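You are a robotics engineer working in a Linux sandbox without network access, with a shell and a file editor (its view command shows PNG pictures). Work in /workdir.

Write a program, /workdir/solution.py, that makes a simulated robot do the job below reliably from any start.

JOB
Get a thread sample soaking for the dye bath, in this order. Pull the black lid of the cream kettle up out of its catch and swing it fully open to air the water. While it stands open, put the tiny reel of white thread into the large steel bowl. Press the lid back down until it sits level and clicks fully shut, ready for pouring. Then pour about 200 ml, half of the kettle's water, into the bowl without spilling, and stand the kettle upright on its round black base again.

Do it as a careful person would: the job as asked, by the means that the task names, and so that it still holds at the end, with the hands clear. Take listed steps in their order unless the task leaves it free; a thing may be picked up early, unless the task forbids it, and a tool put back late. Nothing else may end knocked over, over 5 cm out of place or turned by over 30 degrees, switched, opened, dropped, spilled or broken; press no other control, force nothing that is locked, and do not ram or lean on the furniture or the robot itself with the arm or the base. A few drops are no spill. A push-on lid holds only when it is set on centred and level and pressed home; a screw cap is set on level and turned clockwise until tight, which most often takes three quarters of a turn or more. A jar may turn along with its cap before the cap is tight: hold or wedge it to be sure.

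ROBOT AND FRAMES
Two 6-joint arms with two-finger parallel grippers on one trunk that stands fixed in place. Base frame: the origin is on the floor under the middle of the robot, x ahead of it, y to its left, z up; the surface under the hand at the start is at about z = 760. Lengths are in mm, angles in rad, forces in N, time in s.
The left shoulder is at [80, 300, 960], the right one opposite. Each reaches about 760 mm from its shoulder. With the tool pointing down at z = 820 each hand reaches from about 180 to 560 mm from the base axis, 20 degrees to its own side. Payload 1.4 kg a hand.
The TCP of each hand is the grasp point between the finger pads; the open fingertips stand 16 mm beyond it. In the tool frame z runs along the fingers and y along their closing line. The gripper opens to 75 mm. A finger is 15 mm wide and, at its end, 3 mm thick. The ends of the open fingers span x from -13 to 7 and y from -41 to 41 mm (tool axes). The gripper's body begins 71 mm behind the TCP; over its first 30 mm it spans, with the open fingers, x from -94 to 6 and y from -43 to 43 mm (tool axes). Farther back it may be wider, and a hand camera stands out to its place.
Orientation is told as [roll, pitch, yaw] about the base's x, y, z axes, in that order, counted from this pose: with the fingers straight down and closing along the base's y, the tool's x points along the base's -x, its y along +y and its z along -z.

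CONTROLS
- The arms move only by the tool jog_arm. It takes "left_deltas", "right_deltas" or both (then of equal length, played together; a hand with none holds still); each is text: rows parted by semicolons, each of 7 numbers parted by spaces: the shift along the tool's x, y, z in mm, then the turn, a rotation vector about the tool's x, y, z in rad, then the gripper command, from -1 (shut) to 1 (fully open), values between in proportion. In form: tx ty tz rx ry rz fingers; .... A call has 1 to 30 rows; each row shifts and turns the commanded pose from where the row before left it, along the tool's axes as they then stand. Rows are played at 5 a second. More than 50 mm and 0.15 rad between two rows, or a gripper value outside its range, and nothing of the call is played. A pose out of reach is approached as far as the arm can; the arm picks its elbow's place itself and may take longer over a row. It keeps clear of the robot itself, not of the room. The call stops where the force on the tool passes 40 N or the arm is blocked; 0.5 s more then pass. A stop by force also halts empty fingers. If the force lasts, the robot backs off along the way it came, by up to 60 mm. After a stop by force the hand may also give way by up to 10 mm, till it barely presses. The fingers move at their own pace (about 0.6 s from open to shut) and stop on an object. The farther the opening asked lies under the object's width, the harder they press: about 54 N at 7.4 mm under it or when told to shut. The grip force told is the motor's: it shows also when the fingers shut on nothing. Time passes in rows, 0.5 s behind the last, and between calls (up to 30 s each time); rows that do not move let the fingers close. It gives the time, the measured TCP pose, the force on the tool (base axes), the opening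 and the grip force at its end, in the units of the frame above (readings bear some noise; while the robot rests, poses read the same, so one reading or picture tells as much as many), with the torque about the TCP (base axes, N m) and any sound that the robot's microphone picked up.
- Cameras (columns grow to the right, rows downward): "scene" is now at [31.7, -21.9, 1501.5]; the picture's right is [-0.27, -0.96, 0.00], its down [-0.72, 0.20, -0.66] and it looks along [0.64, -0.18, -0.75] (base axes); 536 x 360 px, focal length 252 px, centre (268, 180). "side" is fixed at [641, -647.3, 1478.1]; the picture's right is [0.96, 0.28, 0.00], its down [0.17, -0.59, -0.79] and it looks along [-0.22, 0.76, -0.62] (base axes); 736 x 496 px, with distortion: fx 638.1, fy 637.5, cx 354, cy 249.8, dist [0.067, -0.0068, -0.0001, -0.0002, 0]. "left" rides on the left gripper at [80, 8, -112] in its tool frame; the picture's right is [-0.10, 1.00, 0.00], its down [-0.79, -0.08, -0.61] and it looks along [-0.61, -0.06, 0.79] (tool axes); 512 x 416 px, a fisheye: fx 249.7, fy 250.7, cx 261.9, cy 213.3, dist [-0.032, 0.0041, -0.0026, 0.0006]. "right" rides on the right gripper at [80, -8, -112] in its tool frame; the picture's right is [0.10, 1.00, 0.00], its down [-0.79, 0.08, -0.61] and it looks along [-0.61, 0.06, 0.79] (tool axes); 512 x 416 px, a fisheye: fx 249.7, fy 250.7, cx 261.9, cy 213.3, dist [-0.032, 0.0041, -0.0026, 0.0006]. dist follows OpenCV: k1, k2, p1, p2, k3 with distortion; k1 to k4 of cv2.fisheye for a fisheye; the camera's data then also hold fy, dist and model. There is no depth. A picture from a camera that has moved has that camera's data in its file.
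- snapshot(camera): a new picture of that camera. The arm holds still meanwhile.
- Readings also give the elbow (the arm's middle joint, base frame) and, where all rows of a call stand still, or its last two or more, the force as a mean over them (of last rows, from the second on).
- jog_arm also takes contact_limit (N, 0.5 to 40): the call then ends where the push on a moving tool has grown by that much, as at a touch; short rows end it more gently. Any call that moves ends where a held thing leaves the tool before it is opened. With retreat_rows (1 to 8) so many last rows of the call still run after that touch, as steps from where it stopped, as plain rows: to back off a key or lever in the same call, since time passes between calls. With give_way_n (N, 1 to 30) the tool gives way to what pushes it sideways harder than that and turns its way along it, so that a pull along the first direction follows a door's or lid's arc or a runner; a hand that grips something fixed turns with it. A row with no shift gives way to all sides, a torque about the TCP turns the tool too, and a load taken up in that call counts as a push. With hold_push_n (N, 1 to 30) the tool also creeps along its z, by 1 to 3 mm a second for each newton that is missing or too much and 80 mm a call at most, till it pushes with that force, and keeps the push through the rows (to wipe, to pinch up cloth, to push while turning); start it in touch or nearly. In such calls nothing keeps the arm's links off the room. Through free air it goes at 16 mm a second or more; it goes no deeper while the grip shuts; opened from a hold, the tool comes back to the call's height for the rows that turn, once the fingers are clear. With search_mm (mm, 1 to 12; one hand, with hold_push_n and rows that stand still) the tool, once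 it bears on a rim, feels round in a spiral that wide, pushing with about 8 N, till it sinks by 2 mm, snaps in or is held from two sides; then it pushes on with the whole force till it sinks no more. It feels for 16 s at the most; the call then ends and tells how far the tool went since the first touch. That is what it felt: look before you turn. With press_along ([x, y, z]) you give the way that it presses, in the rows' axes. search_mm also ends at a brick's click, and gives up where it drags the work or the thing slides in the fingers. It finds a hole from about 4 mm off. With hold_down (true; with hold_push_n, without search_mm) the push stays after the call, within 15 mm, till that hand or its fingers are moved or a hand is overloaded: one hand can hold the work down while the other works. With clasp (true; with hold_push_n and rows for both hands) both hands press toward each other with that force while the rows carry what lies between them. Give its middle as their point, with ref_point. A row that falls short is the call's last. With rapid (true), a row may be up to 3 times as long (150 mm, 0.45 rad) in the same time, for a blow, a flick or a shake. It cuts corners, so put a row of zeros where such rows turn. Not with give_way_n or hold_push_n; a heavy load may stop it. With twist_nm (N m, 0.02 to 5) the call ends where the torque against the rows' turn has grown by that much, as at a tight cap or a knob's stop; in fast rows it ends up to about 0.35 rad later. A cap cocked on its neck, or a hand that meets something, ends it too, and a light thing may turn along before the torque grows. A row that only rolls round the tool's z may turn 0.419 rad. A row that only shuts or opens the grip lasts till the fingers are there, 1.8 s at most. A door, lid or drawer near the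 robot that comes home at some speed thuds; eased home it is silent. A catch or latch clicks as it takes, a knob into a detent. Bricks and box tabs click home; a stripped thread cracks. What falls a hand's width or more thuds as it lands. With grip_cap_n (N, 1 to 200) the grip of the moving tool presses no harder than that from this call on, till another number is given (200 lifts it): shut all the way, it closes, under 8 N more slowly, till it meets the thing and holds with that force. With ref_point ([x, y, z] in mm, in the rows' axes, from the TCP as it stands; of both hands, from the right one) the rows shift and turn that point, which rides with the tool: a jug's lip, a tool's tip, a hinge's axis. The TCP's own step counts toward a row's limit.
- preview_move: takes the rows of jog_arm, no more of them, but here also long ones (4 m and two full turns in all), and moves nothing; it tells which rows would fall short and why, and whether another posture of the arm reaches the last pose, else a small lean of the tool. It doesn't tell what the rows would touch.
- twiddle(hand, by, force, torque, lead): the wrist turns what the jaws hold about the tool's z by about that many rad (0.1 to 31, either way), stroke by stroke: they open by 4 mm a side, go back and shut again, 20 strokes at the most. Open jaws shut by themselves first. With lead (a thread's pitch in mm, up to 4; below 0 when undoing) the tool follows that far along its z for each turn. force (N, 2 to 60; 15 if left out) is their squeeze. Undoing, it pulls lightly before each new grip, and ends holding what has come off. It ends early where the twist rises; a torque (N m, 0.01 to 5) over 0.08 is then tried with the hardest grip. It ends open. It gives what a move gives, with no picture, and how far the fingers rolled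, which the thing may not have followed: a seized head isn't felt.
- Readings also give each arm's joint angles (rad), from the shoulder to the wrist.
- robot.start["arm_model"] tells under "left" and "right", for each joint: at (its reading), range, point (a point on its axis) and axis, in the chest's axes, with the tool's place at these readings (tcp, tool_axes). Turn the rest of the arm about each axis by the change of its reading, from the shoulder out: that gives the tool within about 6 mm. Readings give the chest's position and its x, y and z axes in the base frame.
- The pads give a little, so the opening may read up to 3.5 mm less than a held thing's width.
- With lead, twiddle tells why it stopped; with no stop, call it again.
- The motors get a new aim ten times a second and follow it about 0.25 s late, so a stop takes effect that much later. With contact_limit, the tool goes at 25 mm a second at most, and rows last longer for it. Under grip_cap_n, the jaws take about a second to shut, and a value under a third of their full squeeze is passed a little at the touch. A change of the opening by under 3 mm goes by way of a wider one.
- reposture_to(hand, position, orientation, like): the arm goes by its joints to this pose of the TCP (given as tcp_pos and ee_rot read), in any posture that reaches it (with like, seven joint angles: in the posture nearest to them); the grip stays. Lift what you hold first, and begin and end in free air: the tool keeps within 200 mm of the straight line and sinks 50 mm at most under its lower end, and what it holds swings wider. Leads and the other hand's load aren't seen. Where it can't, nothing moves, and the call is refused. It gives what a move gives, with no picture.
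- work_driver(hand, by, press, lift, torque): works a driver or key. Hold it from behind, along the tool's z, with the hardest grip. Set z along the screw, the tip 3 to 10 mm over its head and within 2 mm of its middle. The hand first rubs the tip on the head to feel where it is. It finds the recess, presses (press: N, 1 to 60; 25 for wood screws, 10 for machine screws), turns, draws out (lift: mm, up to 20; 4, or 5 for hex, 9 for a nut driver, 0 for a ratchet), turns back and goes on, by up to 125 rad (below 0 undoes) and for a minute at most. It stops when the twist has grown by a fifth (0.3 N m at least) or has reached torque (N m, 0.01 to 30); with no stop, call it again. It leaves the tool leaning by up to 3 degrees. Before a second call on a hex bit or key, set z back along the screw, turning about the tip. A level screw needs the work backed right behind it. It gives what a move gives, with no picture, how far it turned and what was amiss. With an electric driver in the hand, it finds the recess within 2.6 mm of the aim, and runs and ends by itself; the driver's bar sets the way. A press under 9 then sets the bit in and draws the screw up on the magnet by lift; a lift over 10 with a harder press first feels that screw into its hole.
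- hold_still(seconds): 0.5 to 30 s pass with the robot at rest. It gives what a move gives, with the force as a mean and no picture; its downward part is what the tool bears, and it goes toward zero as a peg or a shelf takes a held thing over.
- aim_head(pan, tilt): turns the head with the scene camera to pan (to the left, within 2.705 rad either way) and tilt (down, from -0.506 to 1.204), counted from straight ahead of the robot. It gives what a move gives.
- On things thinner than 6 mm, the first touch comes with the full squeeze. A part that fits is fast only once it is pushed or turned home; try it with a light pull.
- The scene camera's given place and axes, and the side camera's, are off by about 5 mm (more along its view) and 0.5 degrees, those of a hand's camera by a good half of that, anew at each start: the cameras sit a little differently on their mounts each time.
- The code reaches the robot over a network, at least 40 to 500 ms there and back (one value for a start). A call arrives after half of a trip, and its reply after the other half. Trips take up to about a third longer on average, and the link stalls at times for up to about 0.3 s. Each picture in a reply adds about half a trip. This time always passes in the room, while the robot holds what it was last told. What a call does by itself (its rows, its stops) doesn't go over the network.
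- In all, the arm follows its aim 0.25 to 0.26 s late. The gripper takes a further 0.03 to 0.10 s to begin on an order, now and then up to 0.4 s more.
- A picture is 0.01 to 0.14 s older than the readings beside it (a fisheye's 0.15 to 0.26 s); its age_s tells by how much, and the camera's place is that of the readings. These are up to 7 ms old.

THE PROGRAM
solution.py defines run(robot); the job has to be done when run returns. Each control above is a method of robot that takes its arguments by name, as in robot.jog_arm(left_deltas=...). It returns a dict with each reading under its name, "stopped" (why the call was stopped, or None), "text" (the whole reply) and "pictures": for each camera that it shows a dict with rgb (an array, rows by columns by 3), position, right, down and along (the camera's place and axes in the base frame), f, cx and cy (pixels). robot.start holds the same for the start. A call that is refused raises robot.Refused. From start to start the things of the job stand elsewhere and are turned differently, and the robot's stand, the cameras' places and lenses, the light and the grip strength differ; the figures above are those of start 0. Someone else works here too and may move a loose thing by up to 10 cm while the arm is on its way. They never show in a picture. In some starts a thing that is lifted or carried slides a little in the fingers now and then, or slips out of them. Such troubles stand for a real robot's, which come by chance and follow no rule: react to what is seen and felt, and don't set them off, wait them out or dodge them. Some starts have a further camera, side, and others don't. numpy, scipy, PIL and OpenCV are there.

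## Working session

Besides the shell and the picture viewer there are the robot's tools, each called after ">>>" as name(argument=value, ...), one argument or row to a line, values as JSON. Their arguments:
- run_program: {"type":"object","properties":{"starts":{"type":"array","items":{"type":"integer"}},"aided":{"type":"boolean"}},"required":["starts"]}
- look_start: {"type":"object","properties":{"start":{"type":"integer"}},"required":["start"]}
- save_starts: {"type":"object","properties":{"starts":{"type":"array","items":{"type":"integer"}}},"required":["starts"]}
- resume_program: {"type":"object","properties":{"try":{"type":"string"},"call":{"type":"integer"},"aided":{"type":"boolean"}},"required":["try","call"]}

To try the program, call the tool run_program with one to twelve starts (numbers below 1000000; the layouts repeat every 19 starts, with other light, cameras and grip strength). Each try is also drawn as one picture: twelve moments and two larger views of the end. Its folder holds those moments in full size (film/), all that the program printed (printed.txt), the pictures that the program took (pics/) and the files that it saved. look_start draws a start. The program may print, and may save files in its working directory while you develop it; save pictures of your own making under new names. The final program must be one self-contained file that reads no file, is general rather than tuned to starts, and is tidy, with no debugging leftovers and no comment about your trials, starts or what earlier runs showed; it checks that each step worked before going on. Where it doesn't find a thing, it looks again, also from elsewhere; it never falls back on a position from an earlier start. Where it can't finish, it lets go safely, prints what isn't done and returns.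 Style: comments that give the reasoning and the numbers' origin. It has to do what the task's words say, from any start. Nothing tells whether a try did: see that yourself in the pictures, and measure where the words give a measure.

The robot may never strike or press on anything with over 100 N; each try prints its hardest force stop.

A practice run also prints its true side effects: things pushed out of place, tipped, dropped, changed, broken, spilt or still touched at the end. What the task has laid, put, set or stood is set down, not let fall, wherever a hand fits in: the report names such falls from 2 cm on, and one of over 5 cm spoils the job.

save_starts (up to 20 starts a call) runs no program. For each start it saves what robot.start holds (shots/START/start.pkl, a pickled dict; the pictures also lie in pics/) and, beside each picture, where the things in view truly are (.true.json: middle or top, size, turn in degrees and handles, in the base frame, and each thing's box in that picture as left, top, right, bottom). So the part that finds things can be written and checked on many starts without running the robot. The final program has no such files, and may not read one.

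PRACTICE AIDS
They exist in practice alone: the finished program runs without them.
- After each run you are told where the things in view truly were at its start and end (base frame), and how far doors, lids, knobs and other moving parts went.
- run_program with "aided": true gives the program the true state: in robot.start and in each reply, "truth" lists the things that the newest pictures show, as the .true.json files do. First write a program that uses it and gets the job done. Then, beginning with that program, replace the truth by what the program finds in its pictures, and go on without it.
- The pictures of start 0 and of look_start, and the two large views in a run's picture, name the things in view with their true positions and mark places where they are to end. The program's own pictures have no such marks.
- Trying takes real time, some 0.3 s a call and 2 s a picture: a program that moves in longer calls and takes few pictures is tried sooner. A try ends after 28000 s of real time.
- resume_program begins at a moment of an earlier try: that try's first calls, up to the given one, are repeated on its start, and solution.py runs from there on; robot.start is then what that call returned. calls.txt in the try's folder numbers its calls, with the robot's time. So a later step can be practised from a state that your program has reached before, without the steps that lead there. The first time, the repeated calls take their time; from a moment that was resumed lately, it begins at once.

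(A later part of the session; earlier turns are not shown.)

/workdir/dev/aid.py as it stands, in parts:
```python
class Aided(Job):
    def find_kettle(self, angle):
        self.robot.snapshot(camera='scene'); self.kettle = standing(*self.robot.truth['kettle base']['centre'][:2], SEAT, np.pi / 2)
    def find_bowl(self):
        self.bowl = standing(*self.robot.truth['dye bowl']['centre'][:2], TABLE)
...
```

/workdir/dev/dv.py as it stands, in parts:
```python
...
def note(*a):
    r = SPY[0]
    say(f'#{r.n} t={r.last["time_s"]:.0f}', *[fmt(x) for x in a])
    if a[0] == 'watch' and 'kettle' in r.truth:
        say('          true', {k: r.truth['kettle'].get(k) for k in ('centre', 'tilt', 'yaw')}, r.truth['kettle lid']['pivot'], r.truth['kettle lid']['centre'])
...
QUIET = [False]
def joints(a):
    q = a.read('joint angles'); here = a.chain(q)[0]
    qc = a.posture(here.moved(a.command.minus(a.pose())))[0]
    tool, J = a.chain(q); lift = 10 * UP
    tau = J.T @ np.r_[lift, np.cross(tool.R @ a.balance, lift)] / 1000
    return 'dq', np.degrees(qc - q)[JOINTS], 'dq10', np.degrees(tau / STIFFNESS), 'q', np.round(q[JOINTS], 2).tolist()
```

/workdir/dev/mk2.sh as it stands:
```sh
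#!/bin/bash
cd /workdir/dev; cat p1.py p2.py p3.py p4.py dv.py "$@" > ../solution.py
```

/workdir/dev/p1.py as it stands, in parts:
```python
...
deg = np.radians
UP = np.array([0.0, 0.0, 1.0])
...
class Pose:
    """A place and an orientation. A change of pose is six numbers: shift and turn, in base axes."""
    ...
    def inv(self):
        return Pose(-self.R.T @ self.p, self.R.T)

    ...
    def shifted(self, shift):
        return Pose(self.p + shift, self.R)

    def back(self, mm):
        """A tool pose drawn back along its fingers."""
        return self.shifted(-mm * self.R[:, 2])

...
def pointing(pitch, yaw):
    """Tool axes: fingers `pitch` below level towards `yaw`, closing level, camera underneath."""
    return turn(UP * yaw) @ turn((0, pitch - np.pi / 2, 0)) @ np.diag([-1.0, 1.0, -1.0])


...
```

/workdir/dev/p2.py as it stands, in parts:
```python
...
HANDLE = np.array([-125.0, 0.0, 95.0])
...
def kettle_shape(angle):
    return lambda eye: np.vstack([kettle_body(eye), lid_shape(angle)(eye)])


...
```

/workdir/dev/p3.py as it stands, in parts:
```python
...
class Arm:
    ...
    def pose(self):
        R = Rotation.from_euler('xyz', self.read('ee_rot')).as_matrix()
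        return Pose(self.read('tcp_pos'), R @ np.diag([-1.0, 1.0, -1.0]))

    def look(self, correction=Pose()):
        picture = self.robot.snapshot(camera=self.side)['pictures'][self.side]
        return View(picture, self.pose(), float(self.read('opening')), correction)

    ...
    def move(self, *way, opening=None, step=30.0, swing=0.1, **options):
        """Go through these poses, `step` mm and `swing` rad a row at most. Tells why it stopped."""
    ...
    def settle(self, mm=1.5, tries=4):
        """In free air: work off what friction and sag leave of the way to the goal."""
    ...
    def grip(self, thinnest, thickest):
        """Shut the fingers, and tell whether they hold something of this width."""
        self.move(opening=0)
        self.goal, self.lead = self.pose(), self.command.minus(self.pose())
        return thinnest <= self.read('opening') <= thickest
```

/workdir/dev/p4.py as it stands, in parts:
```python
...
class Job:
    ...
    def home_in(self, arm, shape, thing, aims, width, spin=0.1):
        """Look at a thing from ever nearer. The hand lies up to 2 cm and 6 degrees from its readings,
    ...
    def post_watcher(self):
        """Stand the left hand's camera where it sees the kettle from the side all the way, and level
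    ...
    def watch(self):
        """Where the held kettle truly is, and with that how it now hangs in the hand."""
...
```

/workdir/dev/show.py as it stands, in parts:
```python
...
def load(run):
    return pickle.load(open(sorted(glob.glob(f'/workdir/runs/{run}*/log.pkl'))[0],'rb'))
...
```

```bash
cd /workdir/dev; cat e8.py; echo ------; cat e7.py; echo -----; cat show.py; echo; cat dbg2.py; cat t4.py; ls ../runs; cat ../runs/011_start0/notes.txt | grep -v 'fit #' | cut -c1-260 | tail -30
```

```text
class Aided(Job):
    def find_kettle(self, angle):
        self.robot.snapshot(camera='scene'); self.kettle = standing(*self.robot.truth['kettle base']['centre'][:2], SEAT, np.pi / 2)
    def find_bowl(self):
        self.bowl = standing(*self.robot.truth['dye bowl']['centre'][:2], TABLE)
    def find_reel(self):
        self.robot.snapshot(camera='scene'); return Pose(self.robot.truth['thread spool']['centre'])
def run(robot):
    SPY[0] = robot = Spy(robot)
    try:
        Aided(robot).run()
    finally:
        dump()
def _run(self):
    for arm in (self.right, self.left):
        arm.move(arm.goal.shifted((-40, 0, 130)))
    self.find_kettle(0); self.find_bowl()
    def at_handle(back):
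        return lambda kettle: kettle @ Pose(HANDLE, pointing(deg(10), deg(-90))).back(back)
    arm = self.right; arm.opening = 55
    kettle = self.home_in(arm, kettle_shape(0), self.kettle, [at_handle(120), at_handle(45)], 9)
    arm.move(at_handle(-10)(kettle), step=10); arm.settle(); arm.grip(17, 26)
    arm.balance = (arm.pose().inv() @ kettle)((-8, 0, 70))
    def trial(tag, W, extra=0, **kw):
        t = arm.readings['time_s']; arm.weight = W; g = arm.goal
        try:
            s = arm.move(*[g] * (1 + extra), step=12, swing=0.05, **kw)
        except robot_refused as e:
            note(tag, 'refused', e); return
        l = arm.command.minus(arm.pose())
        note(tag, W, 'stop', bool(s), 'dt', arm.readings['time_s'] - t, 'lag', np.linalg.norm(l[:3]), np.degrees(np.linalg.norm(l[3:])), 'moved', arm.pose().p - g.p, [x for x in arm.readings['text'].split('\n')[19:]])
        arm.weight = 0
        if not s: arm.move(step=15)
    robot_refused = self.robot.Refused
    for W in (7.3, 7.7, 8.1, 8.5): trial('plain', W)
    trial('zeros', 9.3, 4)
    trial('giveway', 9.3, give_way_n=30)
    trial('rapid', 9.3, rapid=True)
    trial('contact', 9.3, contact_limit=40)
    trial('twist', 9.3, twist_nm=5)
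    trial('gw zeros', 9.3, 4, give_way_n=30)
    trial('push', 9.3, hold_push_n=1)
Aided.run = _run
------

class Aided(Job):
    def find_kettle(self, angle):
        self.robot.snapshot(camera='scene'); self.kettle = standing(*self.robot.truth['kettle base']['centre'][:2], SEAT, np.pi / 2)
    def find_bowl(self):
        self.bowl = standing(*self.robot.truth['dye bowl']['centre'][:2], TABLE)
    def find_reel(self):
        self.robot.snapshot(camera='scene'); return Pose(self.robot.truth['thread spool']['centre'])
def run(robot):
    SPY[0] = robot = Spy(robot)
    try:
        Aided(robot).run()
    finally:
        dump()
def _run(self):
    for arm in (self.right, self.left):
        arm.move(arm.goal.shifted((-40, 0, 130)))
    self.find_kettle(0); self.find_bowl(); self.post_watcher()
    def at_handle(back):
        return lambda kettle: kettle @ Pose(HANDLE, pointing(deg(10), deg(-90))).back(back)
    arm = self.right; arm.opening = 55
    kettle = self.home_in(arm, kettle_shape(0), self.kettle, [at_handle(120), at_handle(45)], 9)
    arm.move(at_handle(-10)(kettle), step=10); arm.settle(); arm.grip(17, 26); arm.look()
    self.hold = arm.pose().inv() @ self.kettle; QUIET[0] = True
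    self.watch()
    arm.balance = self.hold((-8, 0, 70))
    def rep(tag):
        p = arm.pose(); r = self.robot.hold_still(seconds=1); arm.readings.update(r)
        note(tag, 'crept', arm.pose().p - p.p, 'mean', r['right_mean force'], *joints(arm)); self.watch()
    for weight in (2, 4, 6, 7.5, 9, 10, 11, 12):
        arm.weight = weight
        arm.move(step=8, swing=0.03); rep(f'W{weight}')
    g = arm.goal
    for h in (10, 20, 35, 50, 80, 130, 200, 150, 100, 200):
        if arm.move(g.shifted(UP * h), step=10): break
        rep(f'H{h}')
Aided.run = _run
-----
#!/usr/bin/env python3
# show.py run n[:gamma] ... [--full] [--H=400]: the pictures of these calls with their fits
import sys
exec(open('/workdir/dev/p1.py').read()+open('/workdir/dev/p2.py').read())
from dbg2 import *
def logview(e):
    if e['camera'] in('left','right'): v=View(e['cam'],hand_pose(e['read'],e['camera']),e['read'][e['camera']+'_opening'])
    else: v=View(e['cam'])
    return v
def shape_of(f):
    s=globals()[f['name']]
    return s(f['angle']) if f['angle'] is not None else s
def load(run):
    return pickle.load(open(sorted(glob.glob(f'/workdir/runs/{run}*/log.pkl'))[0],'rb'))
if __name__=='__main__':
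    args=[a for a in sys.argv[1:] if not a.startswith('--')]; full='--full' in sys.argv; raw='--raw' in sys.argv
    H=int(([a[4:] for a in sys.argv if a.startswith('--H=')] or [400])[0]); ims=[]
    for a in args:
        if not a.isdigit() or a.startswith('0'): L={e['n']:e for e in load(a)}; continue
        e=L[int(a)]; v=logview(e)
        if full or not e['fits']:
            sc=H/v.rgb.shape[0]; im=cv2.resize((255*(v.rgb/255)**.75).astype(np.uint8),None,fx=sc,fy=sc,interpolation=cv2.INTER_CUBIC)
            for f in ([] if raw else e['fits']):
                v.pose=Pose(*f['view']); P=Pose(*f['pose']); o=shape_of(f)(P.inv()(v.pose.p))
                for p in v.project(P(o[:,:3])): cv2.circle(im,tuple((((p+.5)*sc-.5)*16).astype(int).tolist()),16,(255,0,0),-1,cv2.LINE_AA,4)
            if e['camera']!='scene': im=np.ascontiguousarray(im[::-1,::-1])
            cv2.putText(im,a,(4,16),0,.55,(255,255,0),2); ims.append(im)
        else:
            for f in e['fits']:
                v.pose=Pose(*f['view']); im=overlay(v,Pose(*f['pose']),shape_of(f),H,pad=20)
                if e['camera']!='scene': im=np.ascontiguousarray(im[::-1,::-1])
                cv2.putText(im,f"{a} {f['score']:.2f}",(4,16),0,.55,(255,255,0),2); ims.append(im)
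    sheet(ims)

import __main__ as M, numpy as np, cv2
from scipy.spatial.transform import Rotation
View,Pose,turn=M.View,M.Pose,M.turn
def hand_pose(r,side): return Pose(r[side+'_tcp_pos'],Rotation.from_euler('xyz',r[side+'_ee_rot']).as_matrix()@np.diag([-1.,1,-1]))
import pickle,glob,json
np.set_printoptions(precision=1,suppress=True,linewidth=170)
def overlay(v,pose,shape,H=400,pad=12,gamma=0.75):
    o=shape(pose.inv()(v.pose.p)); o=o[o[:,10]>0]; uv=v.project(pose(o[:,:3])); h,w=v.rgb.shape[:2]
    x0,y0=np.clip(uv.min(0)-pad,0,[w-20,h-20]).astype(int); x1,y1=np.clip(uv.max(0)+pad,[x0+20,y0+20],[w,h]).astype(int)
    sc=min(H/(y1-y0),1.6*H/(x1-x0)); im=(255*(v.rgb/255.)**gamma).astype(np.uint8); im[v.free==0,2]=np.minimum(im[v.free==0,2].astype(int)+70,255)
    im=cv2.resize(im[y0:y1,x0:x1],None,fx=sc,fy=sc,interpolation=cv2.INTER_CUBIC)
    for p in uv: cv2.circle(im,tuple((((p-[x0,y0]+.5)*sc-.5)*16).astype(int).tolist()),20,(255,0,0),-1,cv2.LINE_AA,4)
    return im
def sheet(ims,f='/tmp/a.png',W=1700):
    rows=[[]]
    for i in ims:
        if sum(j.shape[1] for j in rows[-1])+i.shape[1]>W and rows[-1]: rows.append([])
        rows[-1].append(i)
    out=np.zeros((sum(max(i.shape[0] for i in r) for r in rows),max(sum(i.shape[1] for i in r) for r in rows),3),np.uint8); y=0
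    for r in rows:
        x=0
        for i in r: out[y:y+i.shape[0],x:x+i.shape[1]]=i; x+=i.shape[1]
        y+=max(i.shape[0] for i in r)
    cv2.imwrite(f,out[:,:,::-1])
def dataset(pat='/workdir/runs/005_start*/data.pkl'):
    for f in sorted(glob.glob(pat)):
        D=pickle.load(open(f,'rb')); T={t['name']:t for t in D['truth']}
        for e in D['log']:
            hand=None if e['tag']=='scene' else hand_pose(e['read'],e['h'])
            yield f.split('/')[-2],e['tag'],View(e['cam'],hand,e['read'][e['h']+'_opening']),T,e
def ktrue(T): return Pose(np.r_[T['kettle base']['centre'][:2],776.],turn([0,0,np.pi/2]))
def shot(s,cam):
    d=pickle.load(open(f'/workdir/shots/{s}/start.pkl','rb')); T={}
    for f in glob.glob(f'/workdir/shots/{s}/pics/*.true.json'):
        for t in json.load(open(f))['things']: T[t['name']]=t
    hand=hand_pose(d,cam) if cam in('left','right') else None
    return View(d['pictures'][cam],hand),T
exec(open('p1.py').read()+open('p2.py').read())
from dbg2 import *
import time
ims=[]
for s in range(19):
    v,T=shot(s,'scene'); t=time.time(); out=[]
    c=sweep(v,kettle_round,standing(0,0,SEAT),10,3,4)
    res=[]
    for p in c:
        g=standing(*p.p); B=doubt(g,v.pose.p,4,.006,10,2.0); res.append(fit(v,kettle_shape(0),g,B,9))
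    res.sort(key=lambda r:-r[1]); k=res[0][0]
    out+=[k.p-ktrue(T).p,round(np.degrees(k.yaw()),1),np.array([r[1] for r in res])*10]
    c=sweep(v,bowl_shape,standing(0,0,TABLE),10,3,3)
    res=sorted([fit(v,bowl_shape,g,doubt(g,v.pose.p,4,.006,10),9) for g in c],key=lambda r:-r[1]); b=res[0][0]
    out+=['|',b.p-np.r_[T['dye bowl']['centre'][:2],760],np.array([r[1] for r in res])*10]
    c=sweep(v,reel_shape,standing(0,0,TABLE+REEL_HALF),4,1.5,6)
    out+=['|',[int(np.linalg.norm(g.p-T['thread spool']['centre'])) for g in c]]
    print(s,*out,round(time.time()-t,1),flush=True)
    if s in(0,3,5,11): ims+=[overlay(v,k,kettle_shape(0),300),overlay(v,b,bowl_shape,300)]
sheet(ims)
002_start6
003_start10
003_start5
003_start6
004_start6
005_start0
005_start1
005_start17
005_start3
005_start5
005_start6
006_start0
007_start5
008_start0
009_start0
010_start0
011_start0
#11 t=18 plain 7.30 stop False dt 2.20 lag 70.53 14.72 moved [1.  0.3 2.5] ['chest axes: [[1.0, 0.0, -0.0001], [0.0, 1.0, 0.0], [0.0001, 0.0, 1.0]]', 'head pan, tilt: [-0.276, 0.846]']
#13 t=22 plain 7.70 stop False dt 2.10 lag 74.24 15.56 moved [1.4 0.8 2.9] ['chest axes: [[1.0, 0.0, -0.0001], [0.0, 1.0, 0.0], [0.0001, 0.0, 1.0]]', 'head pan, tilt: [-0.276, 0.846]']
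#15 t=26 plain 8.10 stop False dt 2.20 lag 78.48 16.20 moved [1.5 0.  2.7] ['chest axes: [[1.0, 0.0, -0.0001], [0.0, 1.0, 0.0], [0.0001, 0.0, 1.0]]', 'head pan, tilt: [-0.276, 0.846]']
#17 t=31 plain 8.50 stop False dt 2.60 lag 82.68 17.05 moved [ 1.6 -0.1  2.6] ['chest axes: [[1.0, 0.0, -0.0001], [0.0, 1.0, 0.0], [0.0001, 0.0, 1.0]]', 'head pan, tilt: [-0.276, 0.846]']
   !! 19 37.1 stopped in row 13 (right hand): the arm was blocked; the commanded pose is now the measured one ['stops so far: 1', 'stopped in row 13 (right hand): the arm was blocked; the commanded pose is now the measured one']
#19 t=37 zeros 9.30 stop True dt 3.90 lag 0.00 0.00 moved [ 0.8 -0.3  0.5] ["right joints allow a turn about the tool's z of: [2.094, -1.92]", 'chest position: [0.0, 0.1, 959.9]', 'chest axes: [[1.0, 0.0, 0.0001], [0.0, 1.0, 0.0], [-0.0001, 0.0, 1.0]]', 'head 
   !! 20 40.2 stopped in row 9 (right hand): the arm was blocked; the commanded pose is now the measured one ['stops so far: 2', 'stopped in row 9 (right hand): the arm was blocked; the commanded pose is now the measured one']
#20 t=40 giveway 9.30 stop True dt 3.10 lag 0.00 0.00 moved [-0.6 -0.4  0.1] ['chest axes: [[1.0, 0.0, 0.0001], [0.0, 1.0, 0.0], [-0.0001, 0.0, 1.0]]', 'head pan, tilt: [-0.276, 0.846]', 'stops so far: 2', 'stopped in row 9 (right hand): the arm was blocked; t
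   !! 21 43.4 stopped in row 9 (right hand): the arm was blocked; the commanded pose is now the measured one ['stops so far: 3', 'stopped in row 9 (right hand): the arm was blocked; the commanded pose is now the measured one']
#21 t=43 rapid 9.30 stop True dt 3.20 lag 0.00 0.00 moved [-0.1  0.3  0.1] ['chest axes: [[1.0, 0.0, 0.0001], [0.0, 1.0, 0.0], [-0.0001, 0.0, 1.0]]', 'head pan, tilt: [-0.276, 0.846]', 'stops so far: 3', 'stopped in row 9 (right hand): the arm was blocked; the
#22 t=48 contact 9.30 stop False dt 4.60 lag 92.85 18.11 moved [0.6 0.6 3.4] ['chest axes: [[1.0, 0.0, -0.0001], [0.0, 1.0, 0.0], [0.0001, 0.0, 1.0]]', 'head pan, tilt: [-0.276, 0.846]', 'stops so far: 3']
#24 t=53 twist 9.30 stop False dt 2.60 lag 92.71 17.99 moved [0.4 0.8 3.6] ['chest axes: [[1.0, 0.0, -0.0002], [0.0, 1.0, 0.0], [0.0002, 0.0, 1.0]]', 'head pan, tilt: [-0.276, 0.846]', 'stops so far: 3']
   !! 26 59.0 stopped in row 13 (right hand): the arm was blocked; the commanded pose is now the measured one ['stops so far: 4', 'stopped in row 13 (right hand): the arm was blocked; the commanded pose is now the measured one']
#26 t=59 gw zeros 9.30 stop True dt 3.90 lag 0.00 0.00 moved [-0.8 -0.2 -0.1] ["right joints allow a turn about the tool's z of: [2.094, -1.92]", 'chest position: [0.0, 0.1, 959.9]', 'chest axes: [[1.0, 0.0, 0.0001], [0.0, 1.0, 0.0], [-0.0001, 0.0, 1.0]]', 'he
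   !! 27 62.2 stopped in row 9 (right hand): the arm was blocked; the commanded pose is now the measured one ['stops so far: 5', 'stopped in row 9 (right hand): the arm was blocked; the commanded pose is now the measured one']
#27 t=62 push 9.30 stop True dt 3.20 lag 0.00 0.00 moved [0.9 0.1 0. ] ['chest axes: [[1.0, 0.0, 0.0001], [0.0, 1.0, 0.0], [-0.0001, 0.0, 1.0]]', 'head pan, tilt: [-0.276, 0.846]', 'stops so far: 5', 'stopped in row 9 (right hand): the arm was blocked; the com
```

```bash
cd /workdir; cat runs/009_start0/printed.txt | tail -30; cat runs/009_start0/calls.txt | cut -c1-120 | head -100; ls runs/009_start0; python3 -c "
import json;print(json.dumps(json.load(open('shots/0/pics/000_scene.true.json')))[:4000])"
```

```text
1 1.8 s jog_arm
2 3.6 s jog_arm
3 5.4 s jog_arm
4 7.2 s jog_arm
5 8.8 s aim_head
6 9.1 s snapshot
7 12.3 s jog_arm
8 12.6 s snapshot
9 15.3 s jog_arm
10 16.3 s jog_arm
11 16.6 s snapshot
12 19.5 s jog_arm
13 20.5 s jog_arm
14 21.7 s jog_arm
15 27.4 s jog_arm
16 28.6 s jog_arm
17 31.0 s jog_arm
18 31.3 s snapshot
19 32.7 s snapshot
20 34.9 s jog_arm
21 36.6 s jog_arm
22 36.9 s snapshot
23 38.9 s jog_arm
24 39.9 s jog_arm
25 40.2 s snapshot
26 42.5 s jog_arm
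27 43.6 s jog_arm
28 44.6 s jog_arm
29 45.6 s jog_arm
30 46.6 s jog_arm
31 48.3 s jog_arm
32 50.3 s jog_arm
33 52.3 s jog_arm
34 56.5 s jog_arm
35 57.5 s jog_arm
36 57.8 s snapshot
37 59.7 s jog_arm
38 60.9 s jog_arm
39 61.2 s snapshot
40 64.4 s jog_arm
41 65.4 s jog_arm
42 66.9 s jog_arm
43 67.9 s jog_arm
44 70.9 s jog_arm
45 71.3 s snapshot
46 75.8 s jog_arm
47 76.8 s jog_arm
48 77.8 s jog_arm
49 78.2 s snapshot
50 80.7 s jog_arm
51 81.8 s jog_arm
52 82.2 s snapshot
53 85.0 s jog_arm
54 86.0 s jog_arm
55 87.0 s jog_arm
56 88.0 s jog_arm
57 89.7 s jog_arm
58 95.4 s jog_arm
59 96.4 s jog_arm
60 97.4 s jog_arm
61 98.6 s jog_arm
62 101.0 s jog_arm
63 101.3 s snapshot
64 105.0 s jog_arm
65 105.3 s snapshot
66 108.6 s jog_arm
67 108.9 s snapshot
68 111.2 s jog_arm
69 112.3 s jog_arm
70 112.5 s snapshot
71 115.5 s jog_arm
72 116.5 s jog_arm
73 117.8 s jog_arm
74 118.2 s snapshot
75 118.6 s snapshot
76 120.7 s jog_arm
77 121.0 s snapshot
78 122.9 s jog_arm
79 123.3 s snapshot
80 125.2 s jog_arm
81 125.5 s snapshot
82 127.4 s jog_arm
83 127.7 s snapshot
84 129.7 s jog_arm
85 130.0 s snapshot
86 131.7 s jog_arm
87 132.0 s snapshot
88 133.9 s jog_arm
89 134.2 s snapshot
90 136.3 s jog_arm
91 136.6 s snapshot
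92 139.8 s jog_arm
93 140.1 s snapshot
94 143.7 s jog_arm
95 144.0 s snapshot
96 148.6 s jog_arm
97 148.9 s snapshot
98 153.0 s jog_arm
99 153.3 s snapshot
100 157.1 s jog_arm
calls.txt
film
film.png
log.pkl
notes.txt
pics
printed.txt
solution.py
{"time_s": 0.0, "things": [{"name": "kettle lid", "centre": [561.0, -143.0, 975.0], "handles": [[560.0, -127.0, 998.0]], "moves": "turns", "axis": [1.0, 0.0, 0.0], "pivot": [560.0, -202.0, 975.0], "now": -0.0, "shut_open": [0.0, 82.0], "box": [238, 147, 277, 175]}, {"name": "thread spool", "centre": [393.0, 220.0, 781.0], "size": [28.0, 28.0, 43.0], "yaw": -48.0, "tilt": 0, "foot_top_z": [760.0, 803.0], "box": [143, 263, 158, 278]}, {"name": "dye bowl", "centre": [580.0, 120.0, 822.0], "size": [260.0, 256.0, 125.0], "yaw": -90.0, "tilt": 0, "foot_top_z": [760.0, 885.0], "box": [130, 163, 216, 234]}, {"name": "kettle", "centre": [560.0, -171.0, 874.0], "size": [219.0, 156.0, 196.0], "yaw": -90.0, "tilt": 0, "foot_top_z": [776.0, 972.0], "handles": [[560.0, -265.0, 889.0]], "box": [228, 155, 296, 218]}, {"name": "kettle switch", "centre": [463.0, -195.0, 798.0], "handles": [[459.0, -198.0, 802.0]], "moves": "turns", "axis": [0.5, -0.87, 0.0], "pivot": [497.0, -176.0, 798.0], "now": 0.0, "shut_open": [0.0, 14.0], "box": [272, 208, 286, 220]}, {"name": "kettle plug", "centre": [540.0, -380.0, 781.0], "size": [36.0, 40.0, 43.0], "yaw": -90.0, "tilt": 0, "foot_top_z": [760.0, 803.0]}, {"name": "kettle base cord", "centre": [569.0, -268.0, 769.0], "corners": [[664.0, -174.0, 763.0], [655.0, -140.0, 768.0], [478.0, -349.0, 782.0], [510.0, -380.0, 793.0]], "top_z": 793.0, "box": [277, 182, 326, 206]}, {"name": "kettle base", "centre": [560.0, -140.0, 771.0], "size": [179.0, 179.0, 23.0], "yaw": -90.0, "tilt": 0, "foot_top_z": [760.0, 783.0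], "box": [231, 192, 282, 224]}, {"name": "ball winder core", "centre": [740.0, -180.0, 807.0], "size": [58.0, 58.0, 95.0], "yaw": -90.0, "tilt": 0, "foot_top_z": [760.0, 855.0]}, {"name": "ball winder core", "centre": [800.0, -260.0, 807.0], "size": [58.0, 58.0, 95.0], "yaw": -90.0, "tilt": 0, "foot_top_z": [760.0, 855.0], "box": [265, 134, 277, 156]}, {"name": "ball winder crank", "centre": [660.0, -620.0, 823.0], "handles": [[645.0, -620.0, 838.0]], "moves": "turns", "axis": [0.0, 0.0, -1.0], "pivot": [695.0, -620.0, 802.0], "now": 0.0, "shut_open": [0.0, 360.0]}, {"name": "taut yarn hank", "centre": [676.0, 600.0, 813.0], "size": [550.0, 46.0, 46.0], "yaw": -90.0, "tilt": 0, "foot_top_z": [790.0, 836.0], "box": [34, 192, 119, 224]}]}
```

View /workdir/runs/009_start0/film.png

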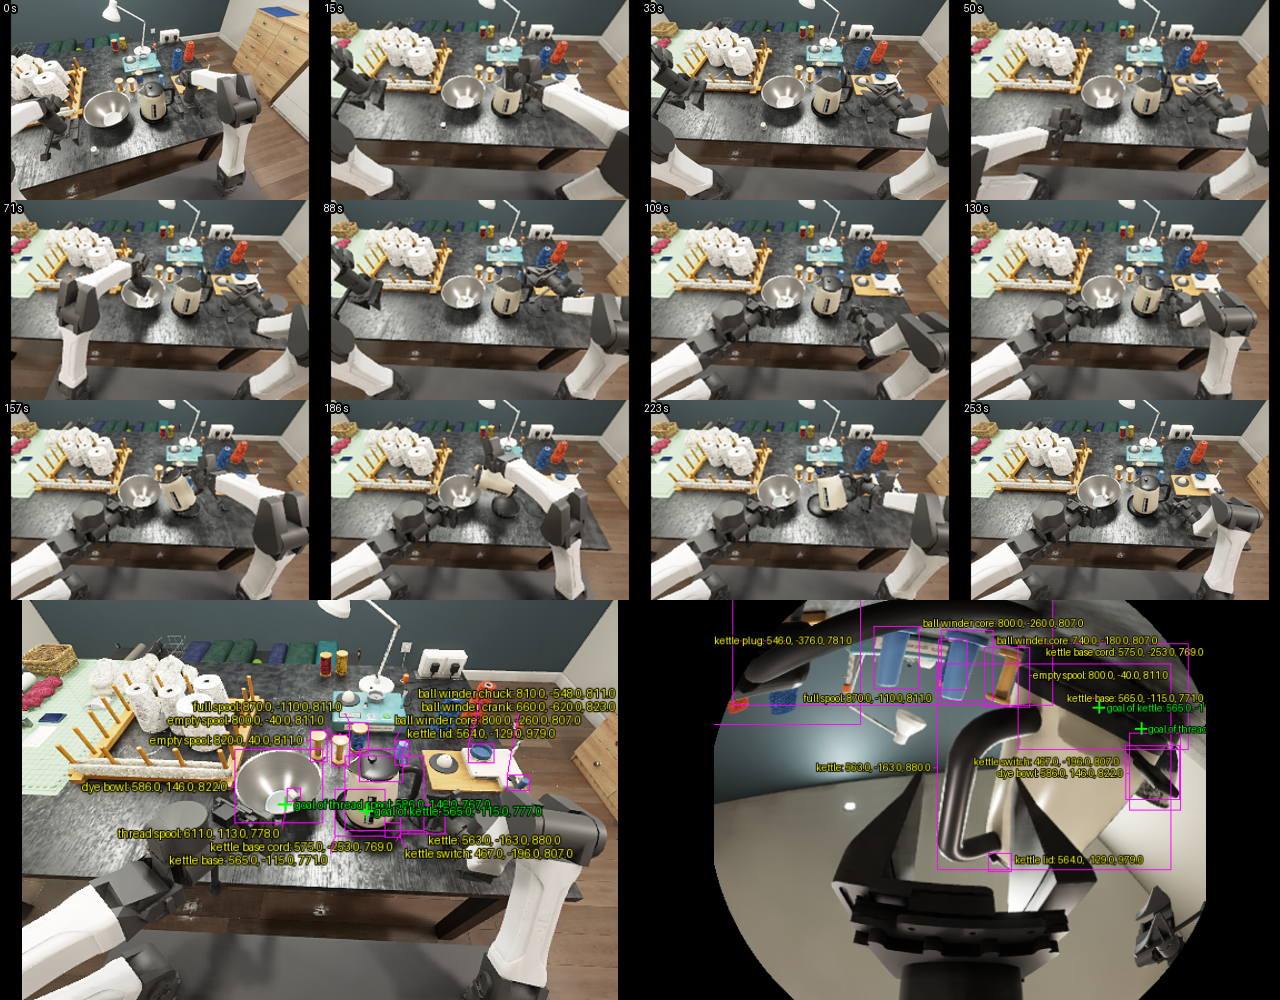

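```bash
cd /workdir; grep -v 'fit #' runs/010_start0/notes.txt | grep -v '  true' | cut -c1-230 | head -50
```

```text
#3 t=4 post [ 340.  130. 1025.] True
#5 t=7 levelled <[ 560.6 -138.   776. ] [ 0.4  0.3 89.9]> <[580.6 117.8 760. ] [-1.  -0.3 -0.1]>
#14 t=21 watch 0.82 <[ 560.2 -137.9  776.7] [ 0.6 -0.5 89.9]> -0.48 [right [ 570.2 -267.5  860.4] err [0. 0. 0.] [0. 0. 0.] lag [ 1.3  1.4 -3. ] [ 2.   0.5 -0.4] F [-2.6 -0.6  1.2] op 21.8]
#16 t=26 W2 crept [0.1 0.6 0. ] mean [-2.86, -0.1, 0.91] dq [-0.1 -0.4 -0.7 -2.  -0.2  3.6] dq10 [  0.   -3.5  -2.4 -13.1  -1.1   6.6] q [0.1, 0.62, 2.31, -1.17, 1.65, -0.06]
#17 t=26 watch 0.82 <[ 560.4 -137.9  776.7] [ 0.6 -0.3 90. ]> -0.30 [right [ 571.2 -267.1  861.4] err [-1.  -0.4 -1. ] [ 0.1  0.2 -0.1] lag [ 7.6  3.4 15.5] [ 3.9 -3.1 -0.5] F [-3.  -0.6  0.4] op 21.8]
#19 t=30 W4 crept [0.1 0.5 0.1] mean [-1.89, -0.35, -1.98] dq [-0.1 -1.  -1.2 -4.5 -0.1  4.8] dq10 [  0.   -3.5  -2.4 -13.1  -1.1   6.6] q [0.1, 0.62, 2.31, -1.17, 1.65, -0.06]
#20 t=30 watch 0.81 <[ 560.9 -137.9  776.8] [ 0.5 -0.2 90.1]> -0.25 [right [ 571.5 -266.3  862.3] err [-1.3 -1.2 -1.9] [ 0.   0.4 -0.2] lag [13.5  4.9 34.5] [ 5.5 -6.6 -0.5] F [-1.7  0.2 -1.3] op 21.8]
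#22 t=35 W6 crept [ 0.   0.1 -0.2] mean [-2.14, 0.02, -3.28] dq [ 0.1 -1.7 -1.6 -7.3 -0.3  5.9] dq10 [  0.   -3.5  -2.5 -13.2  -1.1   6.7] q [0.09, 0.62, 2.3, -1.17, 1.66, -0.05]
#23 t=35 watch 0.82 <[ 561.6 -138.   777.1] [ 0.6 -0.5 89.8]> -0.50 [right [ 571.8 -267.6  862.5] err [-1.6  0.1 -2.1] [-0.2  0.4  0.1] lag [18.3  8.3 54.5] [  6.9 -10.5  -0.1] F [-1.6 -0.2 -2.1] op 21.8]
#25 t=39 W7.5 crept [-0.1  0.4 -0.3] mean [-1.03, -0.29, -4.73] dq [ 0.1 -2.2 -2.  -9.1 -0.4  6.6] dq10 [  0.   -3.5  -2.5 -13.2  -1.1   6.7] q [0.1, 0.62, 2.3, -1.17, 1.66, -0.05]
#26 t=39 watch 0.81 <[ 561.3 -137.   777.3] [ 0.8 -1.1 89.5]> -1.07 [right [ 571.9 -267.2  862.9] err [-1.7 -0.3 -2.5] [-0.4  0.5  0.2] lag [21.3  9.5 69.5] [  7.9 -13.1   0.1] F [-0.3 -0.5 -5.7] op 21.8]
   !! 27 42.0 stopped in row 2 (right hand): the arm was blocked; the commanded pose is now the measured one ['stops so far: 1', 'stopped in row 2 (right hand): the arm was blocked; the commanded pose is now the measured one']
#28 t=44 W9 crept [0.  0.  0.1] mean [0.55, 0.09, 0.4] dq [0. 0. 0. 0. 0. 0.] dq10 [  0.   -3.6  -2.5 -13.2  -1.1   6.6] q [0.1, 0.62, 2.3, -1.16, 1.66, -0.08]
#29 t=44 watch 0.83 <[ 561.5 -137.1  775.4] [ 0.8 -0.1 89.9]> -0.06 [right [ 571.7 -266.7  861.5] err [ 0.   0.  -0.1] [0. 0. 0.] lag [ 0.   0.  -0.1] [0. 0. 0.] F [1.5 0.4 0.1] op 21.7]
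   !! 30 49.1 stopped in row 14 (right hand): the arm was blocked; the commanded pose is now the measured one ['stops so far: 2', 'stopped in row 14 (right hand): the arm was blocked; the commanded pose is now the measured one']
#31 t=51 W10 crept [0. 0. 0.] mean [0.27, 0.27, 0.11] dq [0. 0. 0. 0. 0. 0.] dq10 [  0.   -3.5  -2.4 -13.2  -1.1   6.6] q [0.1, 0.62, 2.31, -1.17, 1.66, -0.08]
#32 t=51 watch 0.81 <[ 560.9 -138.3  775.6] [ 0.7  0.3 89.7]> 0.27 [right [ 570.3 -267.4  861.5] err [0. 0. 0.] [-0.   0.   0.1] lag [0. 0. 0.] [-0.   0.   0.1] F [0.9 0.  0.5] op 21.7]
   !! 33 56.6 stopped in row 15 (right hand): the arm was blocked; the commanded pose is now the measured one ['stops so far: 3', 'stopped in row 15 (right hand): the arm was blocked; the commanded pose is now the measured one']
#34 t=58 W11 crept [0. 0. 0.] mean [0.24, -0.08, 0.17] dq [0. 0. 0. 0. 0. 0.] dq10 [  0.   -3.5  -2.4 -13.2  -1.1   6.5] q [0.1, 0.61, 2.31, -1.17, 1.66, -0.08]
#35 t=58 watch 0.82 <[ 560.1 -139.7  775.7] [ 0.7  0.4 89.6]> 0.35 [right [ 568.9 -268.   861.7] err [0. 0. 0.] [-0.1  0.   0. ] lag [0. 0. 0.] [-0.1  0.   0. ] F [0.8 0.2 0.2] op 21.7]
   !! 36 64.0 stopped in row 16 (right hand): the arm was blocked; the commanded pose is now the measured one ['stops so far: 4', 'stopped in row 16 (right hand): the arm was blocked; the commanded pose is now the measured one']
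#37 t=66 W12 crept [0.  0.1 0. ] mean [0.08, -0.14, 0.63] dq [0. 0. 0. 0. 0. 0.] dq10 [  0.   -3.5  -2.4 -13.2  -1.1   6.5] q [0.1, 0.61, 2.33, -1.17, 1.67, -0.08]
#38 t=66 watch 0.82 <[ 558.9 -141.   775.8] [ 0.5  0.4 88.7]> 0.42 [right [ 566.1 -268.9  862. ] err [ 0.  -0.1  0. ] [-0.1 -0.  -0. ] lag [ 0.  -0.1  0. ] [-0.1 -0.  -0. ] F [0.5 0.  0.8] op 21.7]
   !! 39 71.1 stopped in row 14 (right hand): the arm was blocked; the commanded pose is now the measured one ['stops so far: 5', 'stopped in row 14 (right hand): the arm was blocked; the commanded pose is now the measured one']
```

```bash
cd /workdir/dev; cat > e9x.py <<'EOF'
def _run(self):
    for arm in (self.right, self.left):
        arm.move(arm.goal.shifted((-40, 0, 130)))
    self.find_kettle(0); self.find_bowl(); self.post_watcher()
    def at_handle(back):
        return lambda kettle: kettle @ Pose(HANDLE, pointing(deg(10), deg(-90))).back(back)
    arm = self.right; arm.opening = 55
    kettle = self.home_in(arm, kettle_shape(0), self.kettle, [at_handle(120), at_handle(45)], 9)
    arm.move(at_handle(-10)(kettle), step=10); arm.settle(); arm.grip(17, 26); arm.look()
    self.hold = arm.pose().inv() @ self.kettle; QUIET[0] = True
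    self.watch()
    arm.balance = self.hold((-8, 0, 70))
    def rep(tag):
        p = arm.pose(); r = self.robot.hold_still(seconds=1); arm.readings.update(r)
        note(tag, 'crept', arm.pose().p - p.p, 'mean', r['right_mean force'], *joints(arm)[:2]); self.watch()
    for weight in (4, 7.5, 9, 10, 11, 12, 13):
        arm.weight = weight
        if arm.move(step=8, swing=0.03, contact_limit=30): return
        rep(f'W{weight}')
    g = arm.goal
    for h in (10, 20, 35, 50, 80, 130, 200, 150, 100, 50, 30, 20, 10, 0):
        if arm.move(g.shifted(UP * h), step=10, contact_limit=30): break
        rep(f'H{h}')
Aided.run = _run
EOF
./mk2.sh aid.py e9x.py
```

```text
(no output)
```

>>> run_program(
  starts=[0],
  aided=true,
)

```text
start 0: the program ran to its end; ended at 38 s after 22 calls; force stops 0; side effects: kettle is still touched; picture: runs/012_start0/film.png
truly, at the start (base frame, mm): kettle lid middle [561.0, -143.0, 975.0], turned to -0.0 degrees (shut 0.0, open 82.0); thread spool middle [393.0, 220.0, 781.0], turned -48.0 degrees; dye bowl middle [580.0, 120.0, 822.0], turned -90.0 degrees; kettle middle [560.0, -171.0, 874.0], turned -90.0 degrees; kettle switch middle [463.0, -195.0, 798.0], turned to 0.0 degrees (shut 0.0, open 14.0); kettle plug middle [540.0, -380.0, 781.0], turned -90.0 degrees; kettle base cord middle [569.0, -268.0, 769.0]; kettle base middle [560.0, -140.0, 771.0], turned -90.0 degrees; ball winder core middle [740.0, -180.0, 807.0], turned -90.0 degrees; ball winder core middle [800.0, -260.0, 807.0], turned -90.0 degrees; ball winder crank middle [660.0, -620.0, 823.0], turned to 0.0 degrees (shut 0.0, open 360.0); taut yarn hank middle [676.0, 600.0, 813.0], turned -90.0 degrees
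truly, at the end (base frame, mm): kettle lid middle [561.0, -143.0, 975.0], turned to -0.0 degrees (shut 0.0, open 82.0); thread spool middle [393.0, 220.0, 781.0], turned -48.0 degrees; dye bowl middle [580.0, 120.0, 822.0], turned -90.0 degrees; kettle middle [561.0, -171.0, 874.0], turned -90.0 degrees; kettle base top [560.0, -140.0, 777.0], turned 0.0 degrees; kettle base cord middle [569.0, -268.0, 769.0]; kettle plug middle [540.0, -380.0, 781.0], turned -90.0 degrees; kettle switch middle [464.0, -195.0, 798.0], turned to 0.0 degrees (shut 0.0, open 14.0); kettle base middle [560.0, -140.0, 771.0], turned -90.0 degrees; ball winder core middle [740.0, -180.0, 807.0], turned -90.0 degrees; ball winder core middle [800.0, -260.0, 807.0], turned -90.0 degrees; empty spool middle [800.0, -40.0, 811.0], turned -90.0 degrees; full spool middle [870.0, -110.0, 811.0], turned -90.0 degrees; ball winder crank middle [660.0, -620.0, 823.0], turned to 0.0 degrees (shut 0.0, open 360.0); ball winder chuck middle [810.0, -548.0, 811.0], turned to 0.0 degrees (shut 0.0, open 360.0); empty spool middle [820.0, 40.0, 811.0], turned -90.0 degrees
truly, parts that move: kettle lid turns from 0 (shut) to 82 (open) degrees: -0 at the start, -0 to -0 on the way, -0 at the end; kettle switch turns from 0 (shut) to 14 (open) degrees: 0 at the start, 0 to 0 on the way, 0 at the end; ball winder crank turns from 0 (shut) to 360 (open) degrees: 0 at the start, 0 to 0 on the way, 0 at the end; ball winder chuck turns from 0 (shut) to 360 (open) degrees: 0 at the start, 0 to 0 on the way, 0 at the end
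```

```bash
cd /workdir; grep -v 'fit #' runs/012*/notes.txt | cut -c1-230 | sed 's/ F \[.*//' | head -80
```

```text
#3 t=4 post [ 340.  130. 1025.] True
#5 t=7 levelled <[ 560.5 -138.3  776. ] [ 0.5  0.4 89.9]> <[580.8 117.5 760. ] [-1.2 -0.4 -0.1]>
#15 t=22 watch 0.83 <[ 561.1 -138.4  776.6] [ 0.5 -0.2 89.9]> -0.21 [right [ 570.8 -268.1  859.6] err [0. 0. 0.] [0. 0. 0.] lag [ 1.   1.6 -0.8] [ 2.3  0.1 -0.3]
          true {'centre': [560.0, -172.0, 874.0], 'tilt': 1, 'yaw': -90.0} [560.0, -204.0, 975.0] [560.0, -145.0, 975.0]
#17 t=29 W4 crept [ 0.   0.  -0.2] mean [-1.23, -0.46, -3.72] dq [-0.1 -1.1 -1.2 -5.  -0.4  4.9]
#18 t=29 watch 0.81 <[ 561.2 -138.1  776.8] [ 0.5 -0.2 90. ]> -0.16 [right [ 571.5 -267.1  861.1] err [-0.7 -1.  -1.5] [-0.1  0.3 -0. ] lag [13.8  5.3 37.2] [ 5.6 -7.2 -0.3]
          true {'centre': [560.0, -172.0, 874.0], 'tilt': 1, 'yaw': -90.0} [560.0, -204.0, 975.0] [561.0, -146.0, 975.0]
#20 t=34 W7.5 crept [ 0.   0.  -0.2] mean [-0.51, -0.33, -6.79] dq [ 0.  -2.2 -2.  -9.6 -0.6  6.5]
#21 t=34 watch 0.84 <[ 561.7 -137.2  777.6] [ 0.8 -1.1 89.2]> -1.09 [right [ 571.9 -267.2  862. ] err [-1.1 -0.9 -2.4] [-0.7  0.4  0.3] lag [21.6  9.1 71.9] [  7.9 -13.7   0.2]
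          true {'centre': [561.0, -173.0, 875.0], 'tilt': 1, 'yaw': -91.0} [561.0, -205.0, 975.0] [562.0, -147.0, 976.0]
   !! 22 37.5 stopped in row 2 (right hand): the arm was blocked; the commanded pose is now the measured one ['stops so far: 1', 'stopped in row 2 (right hand): the arm was blocked; the commanded pose is now the measured one']
```

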